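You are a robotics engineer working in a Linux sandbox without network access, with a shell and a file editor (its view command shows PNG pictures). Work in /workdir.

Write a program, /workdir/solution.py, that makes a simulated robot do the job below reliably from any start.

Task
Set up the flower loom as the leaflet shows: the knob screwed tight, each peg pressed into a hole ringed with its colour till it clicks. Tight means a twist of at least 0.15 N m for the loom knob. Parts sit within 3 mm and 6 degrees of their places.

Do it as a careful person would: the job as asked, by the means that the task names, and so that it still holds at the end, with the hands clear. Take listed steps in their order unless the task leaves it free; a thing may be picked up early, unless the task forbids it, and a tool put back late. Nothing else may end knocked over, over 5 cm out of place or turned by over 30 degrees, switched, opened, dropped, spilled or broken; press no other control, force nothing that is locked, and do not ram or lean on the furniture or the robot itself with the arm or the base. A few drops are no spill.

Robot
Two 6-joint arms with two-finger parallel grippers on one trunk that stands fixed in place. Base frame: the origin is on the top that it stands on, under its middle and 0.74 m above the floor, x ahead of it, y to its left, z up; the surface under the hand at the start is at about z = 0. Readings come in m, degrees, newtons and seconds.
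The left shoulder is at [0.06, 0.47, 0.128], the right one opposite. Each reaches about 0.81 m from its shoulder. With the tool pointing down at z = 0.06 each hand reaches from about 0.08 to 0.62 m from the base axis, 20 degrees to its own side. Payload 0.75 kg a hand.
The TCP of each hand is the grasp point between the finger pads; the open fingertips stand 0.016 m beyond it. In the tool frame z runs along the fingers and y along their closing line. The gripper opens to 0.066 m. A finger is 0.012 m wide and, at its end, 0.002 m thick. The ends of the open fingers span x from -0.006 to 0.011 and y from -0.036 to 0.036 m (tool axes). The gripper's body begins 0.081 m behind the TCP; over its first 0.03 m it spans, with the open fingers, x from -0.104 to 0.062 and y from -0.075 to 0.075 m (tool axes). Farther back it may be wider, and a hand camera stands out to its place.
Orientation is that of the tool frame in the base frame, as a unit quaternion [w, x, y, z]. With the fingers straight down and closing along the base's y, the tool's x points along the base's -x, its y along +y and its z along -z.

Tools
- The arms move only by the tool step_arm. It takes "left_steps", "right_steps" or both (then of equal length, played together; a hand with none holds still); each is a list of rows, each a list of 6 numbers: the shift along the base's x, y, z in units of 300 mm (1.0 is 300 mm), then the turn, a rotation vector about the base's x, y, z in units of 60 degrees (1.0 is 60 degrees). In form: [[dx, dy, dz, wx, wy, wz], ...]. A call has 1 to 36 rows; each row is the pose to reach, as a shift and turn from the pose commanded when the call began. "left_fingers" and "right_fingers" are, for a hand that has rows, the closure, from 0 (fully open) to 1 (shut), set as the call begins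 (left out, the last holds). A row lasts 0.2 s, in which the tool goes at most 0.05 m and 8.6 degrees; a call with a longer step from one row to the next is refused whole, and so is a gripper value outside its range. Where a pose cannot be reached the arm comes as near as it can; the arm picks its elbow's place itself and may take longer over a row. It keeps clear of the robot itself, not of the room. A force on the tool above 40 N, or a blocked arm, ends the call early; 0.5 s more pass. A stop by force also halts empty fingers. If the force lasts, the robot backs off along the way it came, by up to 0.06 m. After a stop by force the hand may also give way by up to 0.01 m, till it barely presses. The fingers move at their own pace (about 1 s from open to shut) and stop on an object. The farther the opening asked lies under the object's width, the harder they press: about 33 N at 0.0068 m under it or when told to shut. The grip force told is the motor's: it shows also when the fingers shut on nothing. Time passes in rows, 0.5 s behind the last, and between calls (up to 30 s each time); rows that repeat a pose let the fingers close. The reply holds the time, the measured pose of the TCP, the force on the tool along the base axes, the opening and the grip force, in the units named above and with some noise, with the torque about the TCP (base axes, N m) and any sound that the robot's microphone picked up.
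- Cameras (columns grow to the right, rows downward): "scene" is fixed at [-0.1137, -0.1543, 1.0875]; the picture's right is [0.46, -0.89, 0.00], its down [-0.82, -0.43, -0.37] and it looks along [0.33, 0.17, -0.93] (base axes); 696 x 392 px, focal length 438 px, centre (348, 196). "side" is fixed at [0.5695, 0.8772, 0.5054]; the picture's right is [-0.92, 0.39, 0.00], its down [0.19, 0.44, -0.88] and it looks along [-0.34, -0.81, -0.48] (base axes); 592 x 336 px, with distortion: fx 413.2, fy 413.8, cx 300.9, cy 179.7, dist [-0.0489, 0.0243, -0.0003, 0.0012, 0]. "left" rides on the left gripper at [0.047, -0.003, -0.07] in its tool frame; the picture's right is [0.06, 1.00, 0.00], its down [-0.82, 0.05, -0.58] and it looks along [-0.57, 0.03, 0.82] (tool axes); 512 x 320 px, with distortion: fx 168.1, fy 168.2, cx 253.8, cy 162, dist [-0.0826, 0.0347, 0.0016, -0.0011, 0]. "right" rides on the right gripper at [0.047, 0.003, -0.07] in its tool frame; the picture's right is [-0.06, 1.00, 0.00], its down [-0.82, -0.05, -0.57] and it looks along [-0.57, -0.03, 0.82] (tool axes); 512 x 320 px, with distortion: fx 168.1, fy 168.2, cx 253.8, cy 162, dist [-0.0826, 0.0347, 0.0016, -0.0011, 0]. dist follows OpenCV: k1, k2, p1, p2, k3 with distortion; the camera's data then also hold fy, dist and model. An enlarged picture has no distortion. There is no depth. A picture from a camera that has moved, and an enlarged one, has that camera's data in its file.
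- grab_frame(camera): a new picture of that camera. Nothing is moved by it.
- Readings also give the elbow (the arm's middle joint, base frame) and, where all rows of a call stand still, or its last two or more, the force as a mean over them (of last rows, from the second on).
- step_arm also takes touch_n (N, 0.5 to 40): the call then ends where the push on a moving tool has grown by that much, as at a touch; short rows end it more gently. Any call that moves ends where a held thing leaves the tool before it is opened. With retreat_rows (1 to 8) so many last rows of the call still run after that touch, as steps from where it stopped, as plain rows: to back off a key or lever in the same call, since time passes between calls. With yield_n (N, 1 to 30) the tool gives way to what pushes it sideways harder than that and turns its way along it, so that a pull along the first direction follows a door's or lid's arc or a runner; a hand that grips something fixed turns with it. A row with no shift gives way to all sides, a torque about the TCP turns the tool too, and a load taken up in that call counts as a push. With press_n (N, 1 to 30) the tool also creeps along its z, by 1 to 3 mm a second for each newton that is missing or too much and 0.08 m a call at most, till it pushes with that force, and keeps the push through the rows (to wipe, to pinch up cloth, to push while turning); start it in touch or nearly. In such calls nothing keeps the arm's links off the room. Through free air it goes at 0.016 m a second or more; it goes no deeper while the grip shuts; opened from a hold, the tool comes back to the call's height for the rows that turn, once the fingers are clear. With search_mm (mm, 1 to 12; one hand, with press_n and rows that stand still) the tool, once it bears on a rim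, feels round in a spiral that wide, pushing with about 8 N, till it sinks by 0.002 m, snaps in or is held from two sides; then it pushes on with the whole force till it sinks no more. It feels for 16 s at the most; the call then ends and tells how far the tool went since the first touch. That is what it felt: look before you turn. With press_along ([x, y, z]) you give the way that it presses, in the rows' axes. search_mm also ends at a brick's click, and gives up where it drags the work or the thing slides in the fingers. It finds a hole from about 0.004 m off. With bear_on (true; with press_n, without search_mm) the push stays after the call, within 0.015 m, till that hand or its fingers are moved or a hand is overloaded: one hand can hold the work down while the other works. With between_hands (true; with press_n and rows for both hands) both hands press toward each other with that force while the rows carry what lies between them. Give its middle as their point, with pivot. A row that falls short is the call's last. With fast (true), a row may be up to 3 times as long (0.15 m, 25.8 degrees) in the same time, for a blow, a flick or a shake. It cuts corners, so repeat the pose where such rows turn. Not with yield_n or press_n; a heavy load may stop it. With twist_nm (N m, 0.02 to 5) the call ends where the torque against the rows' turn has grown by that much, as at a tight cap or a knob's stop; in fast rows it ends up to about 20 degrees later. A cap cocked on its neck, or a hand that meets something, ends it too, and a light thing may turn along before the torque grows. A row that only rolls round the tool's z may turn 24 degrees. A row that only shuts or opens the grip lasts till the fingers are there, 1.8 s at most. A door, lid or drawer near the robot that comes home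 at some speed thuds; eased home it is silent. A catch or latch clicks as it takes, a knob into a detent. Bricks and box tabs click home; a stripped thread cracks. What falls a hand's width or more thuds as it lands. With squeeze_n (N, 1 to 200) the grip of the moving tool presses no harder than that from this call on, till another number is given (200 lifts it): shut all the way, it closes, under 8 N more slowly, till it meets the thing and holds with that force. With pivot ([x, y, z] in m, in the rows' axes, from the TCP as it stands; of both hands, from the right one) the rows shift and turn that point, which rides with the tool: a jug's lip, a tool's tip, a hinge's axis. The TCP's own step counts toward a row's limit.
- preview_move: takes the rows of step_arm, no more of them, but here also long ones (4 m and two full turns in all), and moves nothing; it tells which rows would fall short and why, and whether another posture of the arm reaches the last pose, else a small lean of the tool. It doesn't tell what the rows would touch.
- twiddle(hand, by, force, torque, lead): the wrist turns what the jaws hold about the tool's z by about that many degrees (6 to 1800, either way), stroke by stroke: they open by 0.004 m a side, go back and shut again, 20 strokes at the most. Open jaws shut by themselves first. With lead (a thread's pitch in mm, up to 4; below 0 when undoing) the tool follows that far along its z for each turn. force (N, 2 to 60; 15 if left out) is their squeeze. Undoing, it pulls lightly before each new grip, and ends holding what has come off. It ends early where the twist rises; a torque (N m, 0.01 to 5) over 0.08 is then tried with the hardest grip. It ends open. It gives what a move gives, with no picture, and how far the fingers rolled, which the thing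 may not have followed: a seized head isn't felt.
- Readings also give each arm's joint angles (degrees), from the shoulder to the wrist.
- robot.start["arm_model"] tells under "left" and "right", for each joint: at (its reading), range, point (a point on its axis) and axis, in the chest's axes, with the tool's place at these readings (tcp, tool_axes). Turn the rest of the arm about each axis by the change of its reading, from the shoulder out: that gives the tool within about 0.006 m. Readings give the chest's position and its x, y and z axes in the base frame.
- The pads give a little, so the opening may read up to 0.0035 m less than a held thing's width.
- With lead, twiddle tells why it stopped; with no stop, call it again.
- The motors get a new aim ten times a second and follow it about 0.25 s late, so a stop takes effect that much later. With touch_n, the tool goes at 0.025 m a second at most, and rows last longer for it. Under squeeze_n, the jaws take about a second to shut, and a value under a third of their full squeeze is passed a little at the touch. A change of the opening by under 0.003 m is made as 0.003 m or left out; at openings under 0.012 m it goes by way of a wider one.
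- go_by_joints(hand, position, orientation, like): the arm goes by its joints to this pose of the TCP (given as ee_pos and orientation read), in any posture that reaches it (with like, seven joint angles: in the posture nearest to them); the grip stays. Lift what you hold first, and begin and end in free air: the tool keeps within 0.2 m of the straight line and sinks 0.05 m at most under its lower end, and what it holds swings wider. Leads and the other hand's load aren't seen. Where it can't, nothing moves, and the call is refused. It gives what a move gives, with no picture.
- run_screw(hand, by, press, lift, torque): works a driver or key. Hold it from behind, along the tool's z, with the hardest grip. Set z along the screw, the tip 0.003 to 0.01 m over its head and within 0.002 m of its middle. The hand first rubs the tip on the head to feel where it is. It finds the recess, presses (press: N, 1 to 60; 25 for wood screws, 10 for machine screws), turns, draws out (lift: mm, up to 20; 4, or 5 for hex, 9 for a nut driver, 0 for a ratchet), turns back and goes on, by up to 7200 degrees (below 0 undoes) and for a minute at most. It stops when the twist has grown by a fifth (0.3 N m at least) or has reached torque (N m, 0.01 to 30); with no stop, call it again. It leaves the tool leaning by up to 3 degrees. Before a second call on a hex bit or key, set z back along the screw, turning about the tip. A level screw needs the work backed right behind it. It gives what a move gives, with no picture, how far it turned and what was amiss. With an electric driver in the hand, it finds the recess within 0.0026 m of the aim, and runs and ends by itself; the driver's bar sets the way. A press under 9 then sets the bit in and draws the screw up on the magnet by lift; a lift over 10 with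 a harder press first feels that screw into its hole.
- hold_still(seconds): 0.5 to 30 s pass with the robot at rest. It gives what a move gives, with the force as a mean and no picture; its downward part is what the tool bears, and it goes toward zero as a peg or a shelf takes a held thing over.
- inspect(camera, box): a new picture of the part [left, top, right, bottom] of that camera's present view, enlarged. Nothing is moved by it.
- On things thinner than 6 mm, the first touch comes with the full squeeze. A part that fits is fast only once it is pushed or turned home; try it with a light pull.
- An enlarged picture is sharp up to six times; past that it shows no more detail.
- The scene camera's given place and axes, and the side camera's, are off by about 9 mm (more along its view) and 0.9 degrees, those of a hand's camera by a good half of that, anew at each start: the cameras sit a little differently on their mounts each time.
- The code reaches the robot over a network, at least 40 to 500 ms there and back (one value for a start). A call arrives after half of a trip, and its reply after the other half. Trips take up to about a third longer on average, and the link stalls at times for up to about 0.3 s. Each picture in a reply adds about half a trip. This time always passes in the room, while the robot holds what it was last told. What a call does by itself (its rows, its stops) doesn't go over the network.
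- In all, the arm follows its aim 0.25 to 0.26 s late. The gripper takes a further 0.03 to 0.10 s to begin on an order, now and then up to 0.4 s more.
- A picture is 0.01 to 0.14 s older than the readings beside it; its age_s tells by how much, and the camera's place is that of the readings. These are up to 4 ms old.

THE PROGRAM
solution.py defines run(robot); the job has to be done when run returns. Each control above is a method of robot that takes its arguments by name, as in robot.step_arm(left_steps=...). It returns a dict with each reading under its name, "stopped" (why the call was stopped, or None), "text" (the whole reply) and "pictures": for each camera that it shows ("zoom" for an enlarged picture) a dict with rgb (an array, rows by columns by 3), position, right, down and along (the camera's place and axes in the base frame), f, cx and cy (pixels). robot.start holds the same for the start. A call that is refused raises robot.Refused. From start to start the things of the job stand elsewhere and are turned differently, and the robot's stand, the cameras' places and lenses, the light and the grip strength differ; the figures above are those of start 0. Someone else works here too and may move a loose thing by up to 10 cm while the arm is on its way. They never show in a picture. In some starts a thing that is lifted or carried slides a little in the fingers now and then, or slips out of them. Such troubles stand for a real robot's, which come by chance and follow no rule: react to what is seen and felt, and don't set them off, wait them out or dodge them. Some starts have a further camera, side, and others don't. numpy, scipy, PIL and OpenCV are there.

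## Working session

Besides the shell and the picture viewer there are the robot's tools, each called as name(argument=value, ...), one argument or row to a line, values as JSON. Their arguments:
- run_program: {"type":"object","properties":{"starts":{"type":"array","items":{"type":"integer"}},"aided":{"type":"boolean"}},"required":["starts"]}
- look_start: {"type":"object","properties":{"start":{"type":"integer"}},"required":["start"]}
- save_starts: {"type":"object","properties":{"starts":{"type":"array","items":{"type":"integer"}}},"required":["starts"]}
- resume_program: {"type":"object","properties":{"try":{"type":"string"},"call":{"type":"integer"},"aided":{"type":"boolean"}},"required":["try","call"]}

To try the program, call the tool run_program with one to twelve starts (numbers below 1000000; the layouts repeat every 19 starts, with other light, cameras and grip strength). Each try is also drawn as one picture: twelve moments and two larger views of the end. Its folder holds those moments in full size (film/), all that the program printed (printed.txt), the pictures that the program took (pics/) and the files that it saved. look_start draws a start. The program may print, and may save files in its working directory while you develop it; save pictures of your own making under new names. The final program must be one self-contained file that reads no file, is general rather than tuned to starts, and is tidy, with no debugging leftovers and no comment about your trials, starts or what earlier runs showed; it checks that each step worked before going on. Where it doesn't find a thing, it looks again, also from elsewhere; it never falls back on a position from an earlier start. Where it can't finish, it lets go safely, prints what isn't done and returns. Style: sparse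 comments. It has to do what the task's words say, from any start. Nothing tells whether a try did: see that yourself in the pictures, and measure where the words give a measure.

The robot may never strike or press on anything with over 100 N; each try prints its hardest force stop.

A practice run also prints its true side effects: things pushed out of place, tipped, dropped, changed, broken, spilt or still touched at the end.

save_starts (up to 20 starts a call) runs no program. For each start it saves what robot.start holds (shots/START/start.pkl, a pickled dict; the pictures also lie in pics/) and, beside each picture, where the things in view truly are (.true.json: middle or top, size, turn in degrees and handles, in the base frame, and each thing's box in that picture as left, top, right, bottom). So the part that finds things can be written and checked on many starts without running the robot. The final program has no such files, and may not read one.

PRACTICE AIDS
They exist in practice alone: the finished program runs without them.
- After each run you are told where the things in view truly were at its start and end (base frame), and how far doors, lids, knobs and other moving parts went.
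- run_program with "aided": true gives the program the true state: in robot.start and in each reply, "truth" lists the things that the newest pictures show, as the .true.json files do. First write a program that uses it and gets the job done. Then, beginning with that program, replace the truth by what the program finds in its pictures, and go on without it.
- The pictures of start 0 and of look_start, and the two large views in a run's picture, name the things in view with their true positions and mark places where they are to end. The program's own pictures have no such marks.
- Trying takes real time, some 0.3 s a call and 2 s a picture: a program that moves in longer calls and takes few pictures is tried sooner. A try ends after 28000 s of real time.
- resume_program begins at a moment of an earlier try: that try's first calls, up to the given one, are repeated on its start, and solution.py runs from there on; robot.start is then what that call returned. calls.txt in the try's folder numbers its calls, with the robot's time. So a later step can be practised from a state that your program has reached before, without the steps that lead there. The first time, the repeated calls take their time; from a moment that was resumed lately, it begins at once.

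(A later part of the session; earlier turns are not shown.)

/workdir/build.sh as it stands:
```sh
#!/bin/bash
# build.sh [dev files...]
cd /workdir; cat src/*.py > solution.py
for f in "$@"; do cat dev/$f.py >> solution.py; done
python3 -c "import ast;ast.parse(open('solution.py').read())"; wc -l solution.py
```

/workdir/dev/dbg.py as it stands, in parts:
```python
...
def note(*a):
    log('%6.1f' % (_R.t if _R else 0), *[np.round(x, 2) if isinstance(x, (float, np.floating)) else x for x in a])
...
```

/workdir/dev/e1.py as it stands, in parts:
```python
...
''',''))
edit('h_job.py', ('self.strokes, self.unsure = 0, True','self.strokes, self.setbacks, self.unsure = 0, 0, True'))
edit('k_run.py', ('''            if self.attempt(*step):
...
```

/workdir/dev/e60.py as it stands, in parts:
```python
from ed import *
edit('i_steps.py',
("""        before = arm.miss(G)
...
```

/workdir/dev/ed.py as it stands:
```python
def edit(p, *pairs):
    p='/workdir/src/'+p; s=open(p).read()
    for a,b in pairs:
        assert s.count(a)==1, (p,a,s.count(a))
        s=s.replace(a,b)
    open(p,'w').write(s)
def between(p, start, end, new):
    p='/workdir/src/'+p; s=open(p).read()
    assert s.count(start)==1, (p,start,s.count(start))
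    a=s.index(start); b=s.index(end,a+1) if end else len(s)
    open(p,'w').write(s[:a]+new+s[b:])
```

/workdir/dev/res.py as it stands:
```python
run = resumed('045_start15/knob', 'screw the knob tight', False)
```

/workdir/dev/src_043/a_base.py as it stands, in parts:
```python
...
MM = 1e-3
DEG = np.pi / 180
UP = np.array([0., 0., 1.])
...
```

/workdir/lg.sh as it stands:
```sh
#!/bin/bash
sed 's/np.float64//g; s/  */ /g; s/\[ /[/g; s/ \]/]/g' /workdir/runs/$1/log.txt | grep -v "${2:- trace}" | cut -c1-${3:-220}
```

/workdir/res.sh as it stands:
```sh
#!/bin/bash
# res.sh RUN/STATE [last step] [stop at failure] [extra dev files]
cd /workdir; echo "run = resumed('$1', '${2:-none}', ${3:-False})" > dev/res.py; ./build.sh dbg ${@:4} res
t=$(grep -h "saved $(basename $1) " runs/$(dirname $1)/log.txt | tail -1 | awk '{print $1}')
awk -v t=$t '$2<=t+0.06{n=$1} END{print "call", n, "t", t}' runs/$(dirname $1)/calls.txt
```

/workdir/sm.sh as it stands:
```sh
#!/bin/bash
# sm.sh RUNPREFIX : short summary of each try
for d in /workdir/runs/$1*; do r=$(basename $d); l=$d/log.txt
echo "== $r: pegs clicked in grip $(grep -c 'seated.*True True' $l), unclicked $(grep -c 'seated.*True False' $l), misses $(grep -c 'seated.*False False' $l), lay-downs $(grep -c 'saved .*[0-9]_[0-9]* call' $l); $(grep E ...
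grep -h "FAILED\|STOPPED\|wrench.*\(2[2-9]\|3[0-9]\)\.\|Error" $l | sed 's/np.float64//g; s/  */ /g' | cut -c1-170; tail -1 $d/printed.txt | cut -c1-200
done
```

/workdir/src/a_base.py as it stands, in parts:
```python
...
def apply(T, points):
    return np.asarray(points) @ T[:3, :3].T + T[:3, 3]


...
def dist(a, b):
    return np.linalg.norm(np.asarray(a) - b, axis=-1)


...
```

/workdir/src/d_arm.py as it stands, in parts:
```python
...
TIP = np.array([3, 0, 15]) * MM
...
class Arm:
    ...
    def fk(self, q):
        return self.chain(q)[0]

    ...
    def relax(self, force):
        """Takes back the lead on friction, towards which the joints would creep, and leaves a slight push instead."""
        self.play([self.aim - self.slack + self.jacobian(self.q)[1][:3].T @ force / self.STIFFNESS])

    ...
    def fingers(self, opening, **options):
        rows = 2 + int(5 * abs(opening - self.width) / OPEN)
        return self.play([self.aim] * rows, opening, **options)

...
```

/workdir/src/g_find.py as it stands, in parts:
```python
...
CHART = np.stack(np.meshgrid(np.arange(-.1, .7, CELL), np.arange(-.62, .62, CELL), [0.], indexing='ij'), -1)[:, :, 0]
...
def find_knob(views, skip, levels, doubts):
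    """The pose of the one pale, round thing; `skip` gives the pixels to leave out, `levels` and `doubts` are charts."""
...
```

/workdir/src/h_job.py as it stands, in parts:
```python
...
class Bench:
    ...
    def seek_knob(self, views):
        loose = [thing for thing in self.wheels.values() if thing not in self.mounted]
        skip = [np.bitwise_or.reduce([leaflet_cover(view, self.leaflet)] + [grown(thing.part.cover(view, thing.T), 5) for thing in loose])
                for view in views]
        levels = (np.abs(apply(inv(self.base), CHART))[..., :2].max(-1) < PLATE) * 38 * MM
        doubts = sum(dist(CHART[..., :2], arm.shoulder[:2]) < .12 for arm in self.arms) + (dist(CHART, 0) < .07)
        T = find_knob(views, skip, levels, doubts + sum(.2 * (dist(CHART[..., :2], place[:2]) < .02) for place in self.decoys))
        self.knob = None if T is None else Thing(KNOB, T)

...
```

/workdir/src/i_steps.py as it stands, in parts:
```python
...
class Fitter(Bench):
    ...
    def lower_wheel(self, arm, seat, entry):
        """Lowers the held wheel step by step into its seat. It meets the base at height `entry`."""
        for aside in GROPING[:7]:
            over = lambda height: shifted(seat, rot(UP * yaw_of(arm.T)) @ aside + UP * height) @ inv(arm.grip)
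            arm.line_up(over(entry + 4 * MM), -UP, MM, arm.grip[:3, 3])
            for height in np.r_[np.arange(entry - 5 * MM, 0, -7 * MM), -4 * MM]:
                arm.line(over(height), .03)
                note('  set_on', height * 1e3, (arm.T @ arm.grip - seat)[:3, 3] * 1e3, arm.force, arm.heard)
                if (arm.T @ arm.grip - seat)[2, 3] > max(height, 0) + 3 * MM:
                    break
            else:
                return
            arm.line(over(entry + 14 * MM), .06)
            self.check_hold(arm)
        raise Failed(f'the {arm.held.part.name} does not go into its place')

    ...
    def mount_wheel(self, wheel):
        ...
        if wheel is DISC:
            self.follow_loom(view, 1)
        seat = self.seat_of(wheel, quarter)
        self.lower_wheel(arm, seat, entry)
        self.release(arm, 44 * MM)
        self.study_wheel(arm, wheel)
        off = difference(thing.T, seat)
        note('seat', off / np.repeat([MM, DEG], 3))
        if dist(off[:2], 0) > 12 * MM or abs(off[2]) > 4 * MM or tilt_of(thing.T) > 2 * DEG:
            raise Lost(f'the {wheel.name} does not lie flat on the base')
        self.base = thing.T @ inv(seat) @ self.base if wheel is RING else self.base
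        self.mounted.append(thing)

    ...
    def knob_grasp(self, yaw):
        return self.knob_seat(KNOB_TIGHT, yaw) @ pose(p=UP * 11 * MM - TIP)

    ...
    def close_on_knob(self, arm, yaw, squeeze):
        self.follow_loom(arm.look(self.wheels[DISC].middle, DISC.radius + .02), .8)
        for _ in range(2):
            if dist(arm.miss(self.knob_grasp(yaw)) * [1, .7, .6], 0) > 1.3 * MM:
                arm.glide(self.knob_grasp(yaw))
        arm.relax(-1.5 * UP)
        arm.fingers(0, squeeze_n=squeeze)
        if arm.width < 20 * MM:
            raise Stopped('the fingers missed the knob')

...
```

```bash
cd /workdir/dev && cat > e62.py <<'EOF'
from ed import *
edit('i_steps.py',
("if (arm.T @ arm.grip - seat)[2, 3] > max(height, 0) + 3 * MM:", "if (arm.T @ arm.grip - seat)[2, 3] > max(height, 2 * MM) + 3 * MM:"),
("abs(off[2]) > 4 * MM or tilt_of", "abs(off[2]) > 5 * MM or tilt_of"),
("""        arm.relax(-1.5 * UP)
        arm.fingers(0, squeeze_n=squeeze)
""", """        note('  open', apply(arm.T - self.knob_grasp(yaw), TIP) * 1e3, 'goal', apply(arm.fk(arm.goal) - self.knob_grasp(yaw), TIP) * 1e3, 'slack', arm.slack / DEG * 10, 'bias', arm.bias / DEG * 10)
        arm.relax(-1.5 * UP)
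        arm.fingers(0, squeeze_n=squeeze)
        note('  shut', apply(arm.T - self.knob_grasp(yaw), TIP) * 1e3, arm.force)
"""))
edit('h_job.py',
("""        doubts = sum(dist(CHART[..., :2], arm.shoulder[:2]) < .12 for arm in self.arms) + (dist(CHART, 0) < .07)
        T = find_knob(views, skip, levels, doubts + sum(.2 * (dist(CHART[..., :2], place[:2]) < .02) for place in self.decoys))
""", """        near = lambda place, radius: dist(CHART[..., :2], place[:2]) < radius
        doubts = sum(near(arm.shoulder, .12) for arm in self.arms) + near(np.zeros(2), .07) + (levels > 0) * (not self.mounted)
        T = find_knob(views, skip, levels, doubts + sum(.2 * near(place, .02) for place in self.decoys))
"""))
EOF
python3 e62.py; cd ..; ./res.sh 048_start29/knob "screw the knob tight" True
```

```text
2403 solution.py
call 422 t 809.0
```

```bash
cd /workdir; ./res.sh 048_start29/disc "screw the knob tight" True
```

```text
2403 solution.py
call 226 t 418.1
```

resume_program(
  try="048_start29",
  call=226,
)

```text
start 29: the program ran to its end; ended at 778 s after 157 calls; force stops 0; side effects: none; picture: runs/049_start29/film.png
truly, at the start (base frame, m): loom base middle [0.351, -0.011, 0.035], turned -28.0 degrees; loom ring middle [0.498, 0.354, 0.013], turned -147.0 degrees; loom disc middle [0.403, -0.249, 0.021], turned 97.0 degrees; loom knob middle [0.455, -0.387, 0.016], turned 9.0 degrees; loom peg middle [0.184, -0.254, 0.006], turned 124.0 degrees; loom peg middle [0.316, 0.216, 0.012], turned -68.0 degrees; loom peg middle [0.096, 0.219, 0.006], turned 35.0 degrees; loom peg middle [0.229, -0.462, 0.006], turned -75.0 degrees; loom peg middle [0.341, 0.361, 0.012], turned -37.0 degrees; loom peg middle [0.346, -0.373,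 0.012], turned -75.0 degrees; loom peg middle [0.49, -0.342, 0.012], turned 167.0 degrees; loom peg middle [0.357, 0.326, 0.012], turned -9.0 degrees; loom peg middle [0.144, 0.23, 0.006], turned 93.0 degrees; loom peg middle [0.308, -0.31, 0.012], turned 156.0 degrees; loom peg middle [0.215, 0.38, 0.006], turned -108.0 degrees; loom peg middle [0.308, -0.236, 0.011], turned 47.0 degrees
truly, at the end (base frame, m): loom base middle [0.349, -0.01, 0.035], turned -30.0 degrees; loom ring middle [0.349, -0.01, 0.035], turned 150.0 degrees; loom disc middle [0.349, -0.01, 0.043], turned 150.0 degrees; loom knob middle [0.349, -0.01, 0.068], turned 171.0 degrees; loom peg middle [0.184, -0.254, 0.006], turned 124.0 degrees; loom peg middle [0.316, 0.216, 0.012], turned -68.0 degrees; loom peg middle [0.096, 0.219, 0.006], turned 35.0 degrees; loom peg middle [0.229, -0.462, 0.006], turned -75.0 degrees; loom peg middle [0.341, 0.361, 0.012], turned -37.0 degrees; loom peg middle [0.346, -0.373, 0.012], turned -75.0 degrees; loom peg middle [0.49, -0.342, 0.012], turned 167.0 degrees; loom peg middle [0.357, 0.326, 0.012], turned -9.0 degrees; loom peg middle [0.144, 0.23, 0.006], turned 93.0 degrees; loom peg middle [0.308, -0.31, 0.012], turned 156.0 degrees; loom peg middle [0.215, 0.38, 0.006], turned -108.0 degrees; loom peg middle [0.063, -0.243, 0.006], turned 31.0 degrees
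```

```bash
cd /workdir; ./lg.sh 049_start29 | grep -v follow | cut -c1-150 | tail -48
```

```text
 434.4 holes [1.1 1.5 1.7] []
 449.0 take knob [-1.1 -1.6 -0.5] width 26.6 [-0.8 -1.9 -0.1]
 465.4 press 2 [-0.6 -0.4 0.1] [2.6 5.4 8.1] 26.6 
 465.4 knob at [-0.6 -0.4 0.1]
 470.1 saved knob call 28
 470.1 STEP screw the knob tight
 486.6 open [-0.4 0.3 -2.1] goal [-0.2 0.3 -1.2] slack [-1.1 -7.9 3.5 0.5 -0.1 -1.5] bias [0.8 2.8 -1.7 -2.6 -4.5 -1.4]
 490.2 shut [-1.4 -0.7 -2.4] [-4.5 -8.1 0.3]
 497.4 stroke 1 27.6 [-0.5 -1. -1.] 0.02
 509.3 open [-0.3 0.3 1.2] goal [-0.3 0.1 0.7] slack [1. -7.3 -3.5 0.7 -1.5 -1.4] bias [0.8 1. 2.9 -2. -4.6 -1.5]
 512.6 shut [0.7 -0.6 1.6] [3.8 6.5 1.8]
 519.8 stroke 2 27.4 [-0.5 -0.9 1.1] 0.04
 531.2 open [-0.1 -1.1 -1.6] goal [-0.1 -0.8 -1.3] slack [1.1 0.9 -0.4 1.5 1.5 -1.5] bias [0.3 2.8 3.4 -2.5 -4.4 -0.8]
 534.9 shut [0.4 -0.4 -1.5] [1.9 2.8 0.]
 542.0 stroke 3 27.4 [-1.1 -0.7 -1.6] 0.02
 553.5 open [0.6 0.8 2.3] goal [0.3 0.5 1.5] slack [1.1 -7.9 3.5 0.4 -1.5 0.6] bias [-0.3 3.3 -2.3 -1.8 -2.1 -2.1]
 557.1 shut [-0.7 -0.6 -0.6] [5.6 11.6 1.8]
 564.1 stroke 4 27.6 [1.1 -3.2 -0.6] 0.13
 575.5 open [0.2 0.9 0.4] goal [0. 0.6 -0.] slack [0.7 -5.3 -3.5 1.5 1.5 -1.5] bias [-0.3 3.3 1.1 -1.4 -4.1 -3.1]
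 579.0 shut [0.1 -0.5 -0.1] [-2.7 -4.7 -0.4]
 586.1 stroke 5 27.6 [-0.7 -0.3 -0.8] 0.07
 597.7 open [-0.3 0.4 0.8] goal [-0.5 0.1 0.3] slack [0.2 -7.9 -0.7 1.2 -0.1 -1.5] bias [0.3 1.3 2.6 -1.6 -5. -3.]
 601.3 shut [0.1 -0.5 1.] [0.2 0.2 -0.3]
 608.4 stroke 6 27.4 [0.8 -2.1 0.3] 0.09
 618.6 open [0.3 0.4 -2.] goal [0.2 0.2 -1.2] slack [1.1 8. -3.5 1.5 1.5 -1.5] bias [0.7 2.5 2.7 -2.5 -6.2 -2.3]
 622.0 shut [0. -0.5 -1.6] [-3.8 -7.1 -0.8]
 629.1 stroke 7 27.6 [0.4 -1.9 -2.7] 0.07
 640.6 open [-0.8 -0. 2.] goal [-0.8 -0.3 1.4] slack [0.6 8. -3.4 1.1 -0.7 -1.5] bias [1.1 -0.5 4.5 -2.1 -5.8 -0.8]
 644.0 shut [-0.5 -0.4 2.7] [0.1 0.7 1.9]
 651.1 stroke 8 27.4 [-0.5 -1.3 1.7] 0.05
 662.6 open [-0.1 -0.2 -1.9] goal [-0.1 -0.1 -1.1] slack [1.1 -7.9 3.5 1.5 -1.5 -1.5] bias [0.4 3.5 3.4 -1.4 -5. -1.9]
 666.2 shut [0.8 -0.5 -1.4] [0.4 1.9 0.2]
 673.3 stroke 9 27.4 [-1.2 0.2 -1.1] 0.08
 683.4 open [0.2 -0.4 1.6] goal [0.1 -0.2 1.] slack [1.1 -7.9 3.5 1.5 1.1 -1.5] bias [0. 3.2 2.3 -1. -3.5 -1.9]
 687.0 shut [1.3 -0.4 0.5] [-1.6 -5.2 0.]
 694.1 stroke 10 27.6 [-0.9 0.1 0.3] 0.07
 704.3 open [0.3 0.9 -0.3] goal [0.1 0.4 -0.6] slack [1.1 -5.9 3.5 1.5 0. -1.5] bias [0.1 4.5 -0.7 -1. -2.5 -3.]
 707.7 shut [0.5 -0.4 -1.3] [0.7 1.5 0.2]
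 713.7 wrench [-1.9 5.6 7.9] 
 718.1 open [-0.4 -0.6 -1.5] goal [-0.2 -0.6 -0.8] slack [-0.4 -7.9 3.1 0.5 -1.5 -1.5] bias [0.4 6. -1.6 -1.3 -1.4 -2.9]
 721.7 shut [-0. -0.6 -0.] [0.9 2.2 -0.1]
 729.1 STOPPED step_arm stopped in row 32 (right hand): the held thing left the tool; the commanded pose is now the measured one
 750.3 open [0.6 -0.4 -0.3] goal [0.1 -0.2 -0.3] slack [-0.7 8. 0.8 -1.5 1.5 -0.6] bias [0.2 1.4 -4.5 -1. 1.2 -0.]
 753.9 shut [-0.4 -0.7 -1.9] [5.8 10.1 2.7]
 764.8 wrench [26.1 21.1 21.3 25.8 31.1 28.2 23.5] 
 777.2 studied ring [348.1 0.3 43.3] 0.45 -30.01
 777.2 studied disc [347.9 0.2 42.9] 0.69 82.8
 777.2 saved screw_the_knob_tight call 157
```

```bash
cd /workdir/dev && cat > e63.py <<'EOF'
from ed import *
edit('i_steps.py',
("""        note('  open', apply(arm.T - self.knob_grasp(yaw), TIP) * 1e3, 'goal', apply(arm.fk(arm.goal) - self.knob_grasp(yaw), TIP) * 1e3, 'slack', arm.slack / DEG * 10, 'bias', arm.bias / DEG * 10)
        arm.relax(-1.5 * UP)
""", """        arm.relax(-UP * (3.5 if self.strokes < 4 else 1.5))
"""))
EOF
python3 e63.py; cd ..; cat > ps.sh <<'EOF'
#!/bin/bash
# ps.sh RUNPREFIX : peg outcomes: click force, x miss, u unclicked, L laid down, F failure
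for d in /workdir/runs/$1*; do r=$(basename $d); echo -n "$r: "; ./lg.sh $r | awk '/STEP press in purple peg 1/{f=1} f' | awk '/ press [0-9]/{ if($0~/snap/ && !s){s=$3}} /seated/{ if($6=="True") printf "%s ",s; else if($5=="True") printf "u "; else printf "x"; s=""} /STEP make/{printf "(P)"} /saved [a-z]*[0-9]_[0-9]* /{printf "L"} /FAILED/{printf "F"} /STEP/{s=""} END{print ""}'; done
EOF
chmod +x ps.sh; ./ps.sh 048; ./ps.sh 043; ./build.sh dbg
```

```text
048_start29: 4 4 L10 xx7 7 7 7 xxx7 FFFF
048_start32: 7 4 4 7 F7 7 u (P)7 7 4 4 xu (P)7 xxu (P)Fu (P)F(P)F(P)F(P)FFF
048_start36: 4 4 x7 x7 4 7 4 10 4 7 7 L4 xxx4 xFFFFFFFF
048_start38: L7 4 7 4 L7 7 4 4 7 7 4 7 4 L4 4 xxFFFFFFFF
048_start43: L10 L7 4 7 4 4 4 4 L7 7 7 L7 7 4 Lxu (P)FFFFFFF
048_start47: x4 7 4 x7 7 7 7 7 7 7 xxxu (P)xu (P)Fu (P)FFFFFF
043_start20: 7 L7 L7 4 L7 7 7 4 7 7 4 10 7 7 7 7 
043_start22: 4 L7 7 7 4 L4 7 LL10 u (P)7 7 x7 7 L7 7 L7 
043_start23: 7 4 L7 4 4 7 F7 7 7 7 L7 7 7 4 7 7 
043_start25: u (P)7 7 L4 L7 4 7 7 7 10 7 4 4 7 4 L7 
043_start26: 7 u (P)7 4 7 7 F4 L7 10 7 4 4 u (P)7 2 7 
043_start27: L4 x10 4 2 4 7 x4 7 7 4 7 Lx7 4 4 4 4 
2401 solution.py
```

run_program(
  starts=[57,62,66,48,51,55],
)

```text
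start 57: the program ran to its end; ended at 2186 s after 1077 calls; force stops 0; side effects: none; picture: runs/050_start57/film.png
truly, at the start (base frame, m): loom base middle [0.306, 0.009, 0.035], turned -107.0 degrees; loom ring middle [0.418, 0.292, 0.013], turned 171.0 degrees; loom disc middle [0.4, -0.213, 0.021], turned -15.0 degrees; loom knob middle [0.462, -0.316, 0.016], turned 44.0 degrees; loom peg middle [0.174, -0.169, 0.006], turned 8.0 degrees; loom peg middle [0.428, 0.431, 0.01], turned -56.0 degrees; loom peg middle [0.13, 0.282, 0.006], turned -138.0 degrees; loom peg middle [0.377, -0.304, 0.012], turned -106.0 degrees; loom peg middle [0.375, 0.434, 0.009], turned 58.0 degrees; loom peg middle [0.261, -0.24, 0.012], turned -6.0 degrees; loom peg middle [0.347, -0.419, 0.006], turned 77.0 degrees; loom peg middle [0.242, 0.208, 0.006], turned -2.0 degrees; loom peg middle [0.139, 0.202, 0.006], turned 10.0 degrees; loom peg middle [0.31, -0.303, 0.012], turned -13.0 degrees; loom peg middle [0.305, 0.246, 0.012], turned -180.0 degrees; loom peg middle [0.091, -0.227, 0.006], turned 129.0 degrees
truly, at the end (base frame, m): loom base middle [0.305, 0.013, 0.035], turned -108.0 degrees; loom ring middle [0.305, 0.014, 0.035], turned 162.0 degrees; loom disc middle [0.305, 0.013, 0.043], turned -18.0 degrees; loom knob middle [0.305, 0.013, 0.068], turned 73.0 degrees; loom peg middle [0.328, 0.085, 0.055], turned -49.0 degrees; loom peg middle [0.339, -0.053, 0.055], turned -160.0 degrees; loom peg middle [0.282, -0.058, 0.055], turned 39.0 degrees; loom peg middle [0.271, 0.081, 0.055], turned -56.0 degrees; loom peg middle [0.376, -0.01, 0.055], turned 42.0 degrees; loom peg middle [0.238, -0.02, 0.055], turned -81.0 degrees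; loom peg middle [0.234, 0.037, 0.055], turned 127.0 degrees; loom peg middle [0.372, 0.048, 0.055], turned 48.0 degrees; loom peg middle [0.308, -0.03, 0.055], turned 68.0 degrees; loom peg middle [0.333, 0.046, 0.055], turned -10.0 degrees; loom peg middle [0.262, 0.01, 0.055], turned 60.0 degrees; loom peg middle [0.272, 0.041, 0.055], turned -64.0 degrees
Could not put on the ring this time: the left arm was stopped: stopped in row 14 (left hand): the held thing left the tool; the commanded pose is now the measured one.
Could not clear the left hand this time: the ring slipped out of the left hand.
The loom is set up.

start 62: the program ran to its end; ended at 2055 s after 1069 calls; force stops 0; side effects: none; picture: runs/050_start62/film.png
truly, at the start (base frame, m): loom base middle [0.341, -0.008, 0.035], turned 62.0 degrees; loom ring middle [0.41, 0.351, 0.013], turned -2.0 degrees; loom disc middle [0.375, -0.25, 0.021], turned 97.0 degrees; loom knob middle [0.416, -0.401, 0.014], turned -75.0 degrees; loom peg middle [0.155, -0.195, 0.006], turned 119.0 degrees; loom peg middle [0.249, 0.279, 0.024], turned -88.0 degrees; loom peg middle [0.115, 0.351, 0.006], turned 8.0 degrees; loom peg middle [0.479, -0.262, 0.012], turned -111.0 degrees; loom peg middle [0.27, 0.207, 0.006], turned 172.0 degrees; loom peg middle [0.303, -0.348, 0.012], turned 179.0 degrees; loom peg middle [0.267, -0.217, 0.012], turned -10.0 degrees; loom peg middle [0.267, 0.396, 0.012], turned -9.0 degrees; loom peg middle [0.159, 0.239, 0.006], turned -24.0 degrees; loom peg middle [0.242, -0.183, 0.01], turned -165.0 degrees; loom peg middle [0.291, 0.415, 0.012], turned -125.0 degrees; loom peg middle [0.092, -0.283, 0.006], turned -77.0 degrees
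truly, at the end (base frame, m): loom base middle [0.341, -0.004, 0.035], turned 61.0 degrees; loom ring middle [0.341, -0.004, 0.035], turned -29.0 degrees; loom disc middle [0.341, -0.004, 0.043], turned 151.0 degrees; loom knob middle [0.341, -0.004, 0.068], turned -6.0 degrees; loom peg middle [0.377, 0.061, 0.055], turned -56.0 degrees; loom peg middle [0.362, -0.076, 0.055], turned -48.0 degrees; loom peg middle [0.406, -0.04, 0.055], turned 88.0 degrees; loom peg middle [0.412, 0.017, 0.055], turned -17.0 degrees; loom peg middle [0.305, -0.07, 0.055], turned 50.0 degrees; loom peg middle [0.32, 0.068, 0.055], turned -109.0 degrees; loom peg middle [0.275, 0.032, 0.055], turned -70.0 degrees; loom peg middle [0.269, -0.025, 0.055], turned 32.0 degrees; loom peg middle [0.384, -0.009, 0.055], turned 108.0 degrees; loom peg middle [0.314, 0.029, 0.057], turned -109.0 degrees; loom peg middle [0.337, -0.047, 0.055], turned 83.0 degrees; loom peg middle [0.375, 0.023, 0.055], turned -51.0 degrees
Could not press in red peg 3 this time: the fingers missed the peg.
The loom is set up.

start 66: the program ran to its end; ended at 1893 s after 969 calls; force stops 0; side effects: none; picture: runs/050_start66/film.png
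truly, at the start (base frame, m): loom base middle [0.327, 0.021, 0.035], turned -128.0 degrees; loom ring middle [0.504, 0.338, 0.013], turned 172.0 degrees; loom disc middle [0.509, -0.27, 0.021], turned 96.0 degrees; loom knob middle [0.312, -0.386, 0.016], turned 150.0 degrees; loom peg middle [0.088, -0.229, 0.006], turned -147.0 degrees; loom peg middle [0.265, 0.373, 0.012], turned -9.0 degrees; loom peg middle [0.152, 0.277, 0.006], turned -122.0 degrees; loom peg middle [0.209, -0.374, 0.008], turned -176.0 degrees; loom peg middle [0.246, 0.222, 0.012], turned 95.0 degrees; loom peg middle [0.504, -0.394, 0.011], turned -46.0 degrees; loom peg middle [0.416, -0.249, 0.012], turned -100.0 degrees; loom peg middle [0.312, 0.386, 0.012], turned 10.0 degrees; loom peg middle [0.147, 0.365, 0.006], turned 121.0 degrees; loom peg middle [0.335, -0.23, 0.012], turned -41.0 degrees; loom peg middle [0.349, 0.241, 0.012], turned 118.0 degrees; loom peg middle [0.124, -0.321, 0.006], turned -7.0 degrees
truly, at the end (base frame, m): loom base middle [0.319, 0.032, 0.035], turned -129.0 degrees; loom ring middle [0.319, 0.032, 0.035], turned 141.0 degrees; loom disc middle [0.319, 0.032, 0.043], turned 141.0 degrees; loom knob middle [0.319, 0.032, 0.068], turned -171.0 degrees; loom peg middle [0.366, 0.091, 0.055], turned -50.0 degrees; loom peg middle [0.244, 0.024, 0.055], turned 58.0 degrees; loom peg middle [0.377, -0.015, 0.055], turned 44.0 degrees; loom peg middle [0.393, 0.04, 0.055], turned -15.0 degrees; loom peg middle [0.272, -0.026, 0.055], turned 35.0 degrees; loom peg middle [0.311, 0.107, 0.055], turned -70.0 degrees; loom peg middle [0.26, 0.079, 0.055], turned -51.0 degrees; loom peg middle [0.327, -0.043, 0.055], turned 38.0 degrees; loom peg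 middle [0.36, 0.019, 0.055], turned 66.0 degrees; loom peg middle [0.298, 0.069, 0.055], turned -63.0 degrees; loom peg middle [0.307, -0.01, 0.055], turned 72.0 degrees; loom peg middle [0.356, 0.052, 0.055], turned -67.0 degrees
Could not press in yellow peg 4 this time: the fingers missed the peg.
The loom is set up.

start 48: the program ran to its end; ended at 2041 s after 1019 calls; force stops 0; side effects: none; picture: runs/050_start48/film.png
truly, at the start (base frame, m): loom base middle [0.351, -0.011, 0.035], turned -28.0 degrees; loom ring middle [0.498, 0.354, 0.013], turned -147.0 degrees; loom disc middle [0.403, -0.249, 0.021], turned 97.0 degrees; loom knob middle [0.455, -0.387, 0.016], turned 9.0 degrees; loom peg middle [0.184, -0.254, 0.006], turned 124.0 degrees; loom peg middle [0.316, 0.216, 0.012], turned -68.0 degrees; loom peg middle [0.095, 0.219, 0.006], turned 35.0 degrees; loom peg middle [0.229, -0.462, 0.006], turned -75.0 degrees; loom peg middle [0.341, 0.361, 0.012], turned -37.0 degrees; loom peg middle [0.346, -0.373, 0.012], turned -75.0 degrees; loom peg middle [0.49, -0.342, 0.012], turned 167.0 degrees; loom peg middle [0.357, 0.326, 0.012], turned -9.0 degrees; loom peg middle [0.144, 0.23, 0.006], turned 93.0 degrees; loom peg middle [0.308, -0.31, 0.012], turned 156.0 degrees; loom peg middle [0.215, 0.38, 0.006], turned -108.0 degrees; loom peg middle [0.063, -0.243, 0.006], turned 31.0 degrees
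truly, at the end (base frame, m): loom base middle [0.349, -0.013, 0.035], turned -29.0 degrees; loom ring middle [0.349, -0.013, 0.035], turned 151.0 degrees; loom disc middle [0.349, -0.013, 0.043], turned 151.0 degrees; loom knob middle [0.349, -0.013, 0.068], turned 49.0 degrees; loom peg middle [0.384, 0.053, 0.055], turned -43.0 degrees; loom peg middle [0.277, -0.034, 0.055], turned 26.0 degrees; loom peg middle [0.415, -0.049, 0.055], turned 37.0 degrees; loom peg middle [0.327, 0.059, 0.055], turned -157.0 degrees; loom peg middle [0.313, -0.079, 0.055], turned 46.0 degrees; loom peg middle [0.42, 0.009, 0.055], turned -64.0 degrees; loom peg middle [0.283, 0.023, 0.055], turned -75.0 degrees; loom peg middle [0.37, -0.085, 0.055], turned 50.0 degrees; loom peg middle [0.345, -0.056, 0.055], turned 69.0 degrees; loom peg middle [0.322, 0.021, 0.056], turned -74.0 degrees; loom peg middle [0.306, -0.008, 0.055], turned 56.0 degrees; loom peg middle [0.383, 0.014, 0.055], turned -25.0 degrees
Could not press in yellow peg 3 this time: the fingers missed the peg.
The loom is set up.

start 51: the program ran to its end; ended at 2084 s after 1158 calls; force stops 0; side effects: none; picture: runs/050_start51/film.png
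truly, at the start (base frame, m): loom base middle [0.337, 0.032, 0.035], turned -73.0 degrees; loom ring middle [0.418, 0.324, 0.013], turned -90.0 degrees; loom disc middle [0.404, -0.179, 0.021], turned 108.0 degrees; loom knob middle [0.437, -0.294, 0.016], turned -18.0 degrees; loom peg middle [0.06, -0.185, 0.006], turned 37.0 degrees; loom peg middle [0.429, 0.44, 0.008], turned 23.0 degrees; loom peg middle [0.185, 0.308, 0.006], turned 24.0 degrees; loom peg middle [0.321, -0.382, 0.011], turned -136.0 degrees; loom peg middle [0.299, 0.206, 0.008], turned -138.0 degrees; loom peg middle [0.33, -0.34, 0.012], turned -72.0 degrees; loom peg middle [0.352, -0.387, 0.01], turned -13.0 degrees; loom peg middle [0.311, 0.373, 0.012], turned -7.0 degrees; loom peg middle [0.117, 0.24, 0.006], turned 174.0 degrees; loom peg middle [0.323, -0.288, 0.012], turned 145.0 degrees; loom peg middle [0.202, 0.365, 0.006], turned 99.0 degrees; loom peg middle [0.123, -0.181, 0.006], turned 49.0 degrees
truly, at the end (base frame, m): loom base middle [0.333, 0.041, 0.035], turned -76.0 degrees; loom ring middle [0.333, 0.041, 0.035], turned -167.0 degrees; loom disc middle [0.334, 0.041, 0.043], turned 104.0 degrees; loom knob middle [0.333, 0.041, 0.068], turned -7.0 degrees; loom peg middle [0.406, 0.058, 0.055], turned 48.0 degrees; loom peg middle [0.397, 0.002, 0.055], turned 32.0 degrees; loom peg middle [0.26, 0.024, 0.055], turned 103.0 degrees; loom peg middle [0.372, 0.105, 0.055], turned -57.0 degrees; loom peg middle [0.35, -0.032, 0.055], turned 60.0 degrees; loom peg middle [0.269, 0.08, 0.055], turned -75.0 degrees; loom peg middle [0.316, 0.114, 0.055], turned -75.0 degrees; loom peg middle [0.294, -0.023, 0.055], turned 70.0 degrees; loom peg middle [0.299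, 0.016, 0.055], turned 56.0 degrees; loom peg middle [0.34, 0.083, 0.055], turned -37.0 degrees; loom peg middle [0.359, 0.006, 0.055], turned -155.0 degrees; loom peg middle [0.291, 0.048, 0.055], turned -51.0 degrees
Could not put on the disc this time: the disc does not go into its place.
Could not press in teal peg 3 this time: the fingers missed the peg.
Could not press in yellow peg 4 this time: the fingers missed the peg.
The loom is set up.

start 55: the program ran to its end; ended at 1998 s after 920 calls; force stops 0; side effects: none; picture: runs/050_start55/film.png
truly, at the start (base frame, m): loom base middle [0.269, 0.017, 0.035], turned 54.0 degrees; loom ring middle [0.43, 0.318, 0.013], turned -92.0 degrees; loom disc middle [0.438, -0.226, 0.021], turned -179.0 degrees; loom knob middle [0.31, -0.258, 0.016], turned 86.0 degrees; loom peg middle [0.204, -0.25, 0.006], turned -1.0 degrees; loom peg middle [0.282, 0.212, 0.01], turned -62.0 degrees; loom peg middle [0.204, 0.344, 0.006], turned -179.0 degrees; loom peg middle [0.371, -0.335, 0.012], turned 67.0 degrees; loom peg middle [0.218, 0.432, 0.006], turned 119.0 degrees; loom peg middle [0.311, -0.388, 0.012], turned 83.0 degrees; loom peg middle [0.341, -0.199, 0.012], turned 111.0 degrees; loom peg middle [0.266, 0.278, 0.012], turned 2.0 degrees; loom peg middle [0.209, 0.238, 0.006], turned 164.0 degrees; loom peg middle [0.203, -0.347, 0.006], turned -164.0 degrees; loom peg middle [0.25, 0.425, 0.012], turned 77.0 degrees; loom peg middle [0.175, -0.191, 0.006], turned -168.0 degrees
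truly, at the end (base frame, m): loom base middle [0.266, 0.023, 0.035], turned 53.0 degrees; loom ring middle [0.266, 0.023, 0.035], turned -127.0 degrees; loom disc middle [0.266, 0.024, 0.043], turned -127.0 degrees; loom knob middle [0.266, 0.023, 0.068], turned 148.0 degrees; loom peg middle [0.311, 0.083, 0.055], turned 109.0 degrees; loom peg middle [0.277, -0.051, 0.055], turned 9.0 degrees; loom peg middle [0.221, -0.037, 0.055], turned 170.0 degrees; loom peg middle [0.192, 0.013, 0.055], turned -86.0 degrees; loom peg middle [0.326, -0.022, 0.055], turned 135.0 degrees; loom peg middle [0.255, 0.098, 0.055], turned -70.0 degrees; loom peg middle [0.206, 0.068, 0.055], turned -82.0 degrees; loom peg middle [0.34, 0.034, 0.055], turned 2.0 degrees; loom peg middle [0.308, 0.013, 0.055], turned 94.0 degrees; loom peg middle [0.303, 0.045, 0.055], turned -94.0 degrees; loom peg middle [0.255, -0.018, 0.055], turned 19.0 degrees; loom peg middle [0.245, 0.061, 0.055], turned -65.0 degrees
The loom is set up.
```

```bash
cd /workdir; ./sm.sh 050 | grep -v "^The loom" | cut -c1-140; ./ps.sh 050; ./lg.sh 050_start51 | awk '/STEP put on the disc/{f=1} /saved disc/{f=0} f' | cut -c1-110 | head -60
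```

```text
== 050_start48: pegs clicked in grip 16, unclicked 0, misses 1, lay-downs 2; 2040.8 END cpu 99.05 MB 373
 601.7 wrench [27.3 31.4 23. 20.2 24.3 34.6] 
 903.2 STOPPED step_arm stopped in row 8 (right hand): the force on the tool changed by as much as was asked; the commanded pose now lies on
1833.6 FAILED Failed('the fingers missed the peg')
== 050_start51: pegs clicked in grip 15, unclicked 1, misses 0, lay-downs 3; 2084.3 END cpu 106.96 MB 376
 306.2 FAILED Failed('the disc does not go into its place')
 648.3 STOPPED step_arm stopped in row 32 (left hand): the held thing left the tool; the commanded pose is now the measured one
 681.1 wrench [30.6 28.3 30.5 18.1 22.6 39.4] 
1488.3 FAILED Failed('the fingers missed the peg')
1970.0 FAILED Failed('the fingers missed the peg')
== 050_start55: pegs clicked in grip 16, unclicked 0, misses 0, lay-downs 2; 1998.1 END cpu 99.96 MB 375
 616.4 wrench [30.1 33.1 34.9] 
== 050_start57: pegs clicked in grip 15, unclicked 1, misses 0, lay-downs 4; 2185.5 END cpu 130.5 MB 376
 215.1 STOPPED step_arm stopped in row 14 (left hand): the held thing left the tool; the commanded pose is now the measured one
 215.1 FAILED Stopped('the left arm was stopped: stopped in row 14 (left hand): the held thing left the tool; the commanded pose is now the 
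 216.2 FAILED Lost('the ring slipped out of the left hand')
 723.0 wrench [31.4 32.3 24.9 31. ] 
== 050_start62: pegs clicked in grip 15, unclicked 1, misses 2, lay-downs 5; 2054.8 END cpu 109.23 MB 376
 548.4 STOPPED step_arm stopped in row 32 (right hand): the held thing left the tool; the commanded pose is now the measured one
 582.3 wrench [24.2 25.8 20.8 27.5 38.7] 
1111.9 FAILED Failed('the fingers missed the peg')
== 050_start66: pegs clicked in grip 16, unclicked 0, misses 1, lay-downs 1; 1892.5 END cpu 95.9 MB 377
 557.5 wrench [27.4 41. 48.9] 
1770.5 FAILED Failed('the fingers missed the peg')
050_start48: 7 4 L4 7 7 x7 7 7 7 10 10 7 L4 4 F4 7 
050_start51: u (P)4 4 7 7 7 7 7 L7 7 F7 L7 4 L4 7 F7 
050_start55: 7 7 4 7 7 4 4 4 4 4 7 L7 4 7 L4 7 
050_start57: 7 L7 7 7 L7 7 4 7 7 7 7 u (P)4 L7 7 L10 
050_start62: L7 4 7 4 7 4 Fx4 4 L7 x7 4 L10 L7 4 L4 u (P)
050_start66: 7 7 4 7 7 7 4 4 4 10 7 7 10 4 Lx7 F4 
 204.8 STEP put on the disc
 215.1 studied ring [339.7 27.9 42.2] 0.21 -73.91
 221.4 studied disc [403.9 -184.3 20.4] 0.3 39.81
 234.3 take disc [-0.1 0.3 -0.4] width 29.0 [-0.1 0.5 0.1]
 236.5 in hand [-0. 0.1 -0.4 0.4 -0.1 0.]
 240.9 in hand [-0. -0. 0. 0.1 -0.1 -0.]
 242.8 in hand [0. 0. -0. -0. 0. 0.]
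 242.8 follow [-0.1 -0.3 0. -0.1 -0.1 -0.]
 246.1 set_on 23.0 [-0.4 -0.4 22.6] [2.9 4.9 3.] 
 247.6 set_on 16.0 [-0.4 0.1 19.1] [0.6 2.6 3.5] 
 252.5 set_on 23.0 [0.8 -0.3 27.3] [0.9 0.7 3.2] 
 264.8 set_on 23.0 [-0.5 1.3 25.4] [4.5 7.6 11.7] 
 266.4 set_on 16.0 [-0.6 1.4 25.1] [1. 0.7 16.5] 
 273.8 set_on 23.0 [-1.5 0.3 23.8] [2.8 3.7 3.] 
 275.4 set_on 16.0 [-1.3 0.2 17.2] [2.7 3.1 3.6] 
 276.9 set_on 9.0 [-1. 0.3 14.3] [3. 2.8 9.2] 
 284.4 set_on 23.0 [-1.5 -1. 23.5] [0.3 2. 3.8] 
 285.9 set_on 16.0 [-1.7 -0.9 16.] [2.3 4.5 3.3] 
 287.5 set_on 9.0 [-1.1 -0.8 13.1] [0.4 0.9 7.8] 
 294.9 set_on 23.0 [1.1 2.2 27.] [2.2 3.7 8.4] 
 304.7 set_on 23.0 [-0.5 3.6 26.6] [3.2 5.3 13.4] 
 306.2 FAILED Failed('the disc does not go into its place')
 325.5 STEP put on the disc
 331.6 studied ring [339.1 26.3 42.3] 0.29 -74.12
 338.0 studied disc [404.3 -187.6 20.4] 0.26 39.26
 352.1 take disc [0.9 0.3 -0.1] width 29.0 [1.2 0.3 0.5]
 354.5 in hand [-0.2 0.5 -0.4 0.4 -0.2 0.1]
 359.0 in hand [0. -0. 0. 0. 0. -0.]
 360.9 in hand [-0. -0. -0. 0. -0. -0.]
 360.9 follow [-0.2 -0.1 -0.3 -0.2 -0.3 0.]
 368.9 set_on 23.0 [0.2 0.6 26.8] [-4.8 -8.8 6.1] 
 376.1 set_on 23.0 [-0.5 0.1 23.] [0.6 2. 3.] 
 377.7 set_on 16.0 [-0.3 0.4 16.3] [1. 0.2 3.5] 
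 379.2 set_on 9.0 [-0.8 -0.6 9.5] [1.7 2.6 2.8] 
 380.8 set_on 2.0 [-0.7 -0.5 2.3] [2.2 2.6 2.6] 
 382.3 set_on -4.0 [-0.4 -0.1 -0.2] [0.4 0.9 7.4] 
 390.9 studied disc [339.5 26.4 42.5] 0.07 38.38
 390.9 seat [0.7 0.2 0.5 0.1 -0. -0.]
```

```bash
cd /workdir; ./lg.sh 050_start62 | awk '/feel/{s=$0} / press [0-9]/{s=s"\n"$0} /seated disc/{print s; print}' | sed 's/heard: //; s/ at t=[0-9.]* s//g' | cut -c1-130; for r in 62 66 48 51; do ./lg.sh 050_start$r | grep -B6 "FAILED.*missed the peg" | cut -c1-170; echo; done
```

```text
 681.2 feel [0.1 -0.8 8.8] [1. 0.8 4.7] 
 683.7 press 2 [-0.5 -1.3 -1.1] [-4.4 -6.3 3.3] 10.2 
 686.4 press 4 [0.2 0.3 1.3] [2.4 5.1 8.7] 10.2 
 689.1 press 7 [-1.1 -1.2 -0.9] [3.9 7.8 14.5] 10.2 snap
 691.3 press 7 [-1.2 -1.1 -0.9] [-0.7 0.5 9.8] 10.2 snap
 691.3 seated disc 4 True True
 749.1 feel [-0.5 -0. 8.2] [1.4 -0.1 5.7] 
 751.6 press 2 [-1. 1. -1.] [-3.7 6.5 4.3] 10.6 
 754.3 press 4 [-0.4 0.3 -1.6] [1.9 -4.3 10.9] 10.6 snap
 757.0 press 7 [-0.5 0.7 -0.5] [-0.3 1.3 8.8] 10.6 snap
 757.0 seated disc 0 True True
 826.2 feel [0.4 -0.1 8.2] [1.8 -2.7 7.1] 
 828.8 press 2 [0.2 0.5 0.9] [-1.5 4.1 5.3] 10.6 
 831.3 press 4 [0.4 0. 1.7] [-1.8 2.4 8.5] 10.6 
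 834.0 press 7 [0.1 1.2 -1.3] [4.3 -9.1 13.6] 10.6 snap
 836.2 press 7 [0.2 1. 0.4] [0.9 0.7 10.7] 10.6 snap
 836.2 seated disc 2 True True
 894.7 feel [0. 0.4 7.9] [1.2 2.2 5.8] 
 897.2 press 2 [-1.3 -1.6 -2.6] [-6.2 -8.3 0.9] 10.6 
 899.9 press 4 [-0.6 -0.1 -0.3] [6.6 10.1 11.8] 10.6 snap
 902.6 press 7 [-1.1 -0.5 -0.4] [1.9 1.4 10.7] 10.6 snap
 902.6 seated disc 6 True True
 979.1 feel [-0.2 1. 7.6] [0.1 1.5 6.3] 
 981.6 press 2 [-0.6 -0.3 -0.5] [1.2 4.6 8.4] 10.6 
 984.3 press 4 [0.1 0.3 1.8] [-0.3 0.7 10.7] 10.6 
 987.0 press 7 [-0.4 0.1 -1.1] [2.8 4.8 12.7] 10.6 snap
 989.3 press 7 [-0.7 -0.1 -1.2] [1.9 6.1 14.3] 10.6 snap
 989.3 seated disc 3 True True
1049.2 feel [-0.5 -0.6 7.8] [-0.1 -0.7 4.9] 
1051.7 press 2 [-0.6 0.1 -1.] [-2.2 3.6 3.3] 10.6 
1054.6 press 4 [-0.6 0.9 -1.3] [-0.2 1. 5.3] 10.2 snap
1057.1 press 7 [-0.3 0.9 -0.6] [1.8 -3. 13.1] 10.2 snap
1057.1 seated disc 1 True True
1196.7 feel [1.9 1.6 11.1] [1.6 2.1 10.2] 
1196.7 seated disc 5 False False
1203.4 feel [-1.4 0.7 8.4] [-2.2 -1.4 4.] 
1205.9 press 2 [-1.4 0. -0.6] [0.1 0.4 3.9] 10.6 
1208.6 press 4 [-1.5 -0.6 -0.5] [-0.3 -0.2 5.5] 10.6 snap
1211.3 press 7 [-1.6 -0.8 0.3] [-0.8 -0.9 12.5] 10.6 snap
1211.3 seated disc 5 True True
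1279.3 feel [0.5 0.5 8.1] [0.5 0.2 6.6] 
1281.8 press 2 [-0.1 1.3 -1.1] [2.1 -2.6 6.3] 10.6 
1284.5 press 4 [-0.6 1.8 -0.5] [2.3 -3.3 7.2] 10.6 snap
1287.1 press 7 [-0.6 0.9 0.] [1.9 -3. 10.8] 10.6 snap
1287.1 seated disc 7 True True
1073.1 hover [-0.4 -0.5 -0.1] [-65.4 -75.5 -3.5]
1084.4 take peg [0.2 0.6 -1.2] width 9.9 [0.2 0.1 -1.2]
1094.3 peg in hand left [23.8 -0.1 17.2] [-96.5 0.6 -26.1] -> [24.1 -0.1 18.2] [-96.7 0.3 -25.3] across 0.84
1100.4 taker sees [-2.7 2.7 -2.5] [-3.7 -1.2 99.9]
1103.9 taker sees [-1.5 -0.6 1.1] [2.1 0.6 100.]
1111.9 take peg [0.1 -0.5 0.1] width 10.2 [-3.1 -0.4 0.2]
1111.9 FAILED Failed('the fingers missed the peg')

1736.8 hover [-0.4 0.2 -0.] [-73. 66.1 -17.2]
1744.4 take peg [-0.8 -0.1 -3.6] width 9.0 [-0.2 0.2 -4.2]
1756.8 peg in hand right [22.5 0. 26.8] [-86.6 -0.2 -49.9] -> [20.4 -0.2 26.2] [-90. 1. -43.6] across 2.0
1761.6 taker sees [1.6 1.8 2.3] [-1.8 1.3 100.]
1765.0 taker sees [-1.6 -0.7 2.3] [1.4 0.7 100.]
1770.5 take peg [0.9 0.4 0.2] width 10.4 [-1.7 -0.9 0.4]
1770.5 FAILED Failed('the fingers missed the peg')

1802.4 hover [-0. -0.4 0.] [96.4 26.3 -2.8]
1810.0 take peg [-1.4 -0. -0.7] width 7.8 [-2.2 2.2 -0.7]
1817.6 peg in hand right [25.7 0.1 11.] [-100. -0.6 0.7] -> [25.2 0.1 10.5] [-100. 0.6 0.7] across 0.7
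1824.1 taker sees [-0.6 0.8 -1.7] [-4.9 -0.2 99.9]
1827.9 taker sees [-1.2 -0.5 2.1] [0.8 0.2 100.]
1833.6 take peg [-0.3 -0.2 1.] width 10.0 [-0.4 -0.7 1.2]
1833.6 FAILED Failed('the fingers missed the peg')

1458.1 hover [0.3 0.2 0.] [91.1 41.1 -3.]
1466.0 take peg [-1.5 -0.7 -0.6] width 9.0 [-1.3 0.8 -0.5]
1472.1 peg in hand left [24.8 -0.1 10.9] [-100. 0.6 0.3] -> [24.9 0.8 9.9] [-100. -1.3 0.7] across 0.6
1478.0 taker sees [1.6 -0.4 -1.4] [-4.9 -0. 99.9]
1481.1 taker sees [-0.1 0. -0.3] [0.5 -0.3 100.]
1488.3 take peg [-0.1 0. -0.1] width 10.5 [-0.8 -0.2 0.1]
1488.3 FAILED Failed('the fingers missed the peg')
--
1943.3 hover [0.1 0.4 -0.] [37.2 90. -22.9]
1949.8 take peg [-2. -0.3 -0.1] width 9.5 [-2. 0. 0.4]
1955.9 peg in hand left [25.5 0.1 10.1] [-100. -0.5 -0.] -> [25.7 -0.2 9.9] [-100. 0.9 2.1] across 0.29
1962.0 taker sees [4.1 1.9 -2.1] [-5.8 -0.5 99.8]
1965.1 taker sees [-0.5 -0.2 0.6] [0.4 0.2 100.]
1970.0 take peg [0.3 -1.4 -0.5] width 10.5 [-0. 1.3 -0.5]
1970.0 FAILED Failed('the fingers missed the peg')
```

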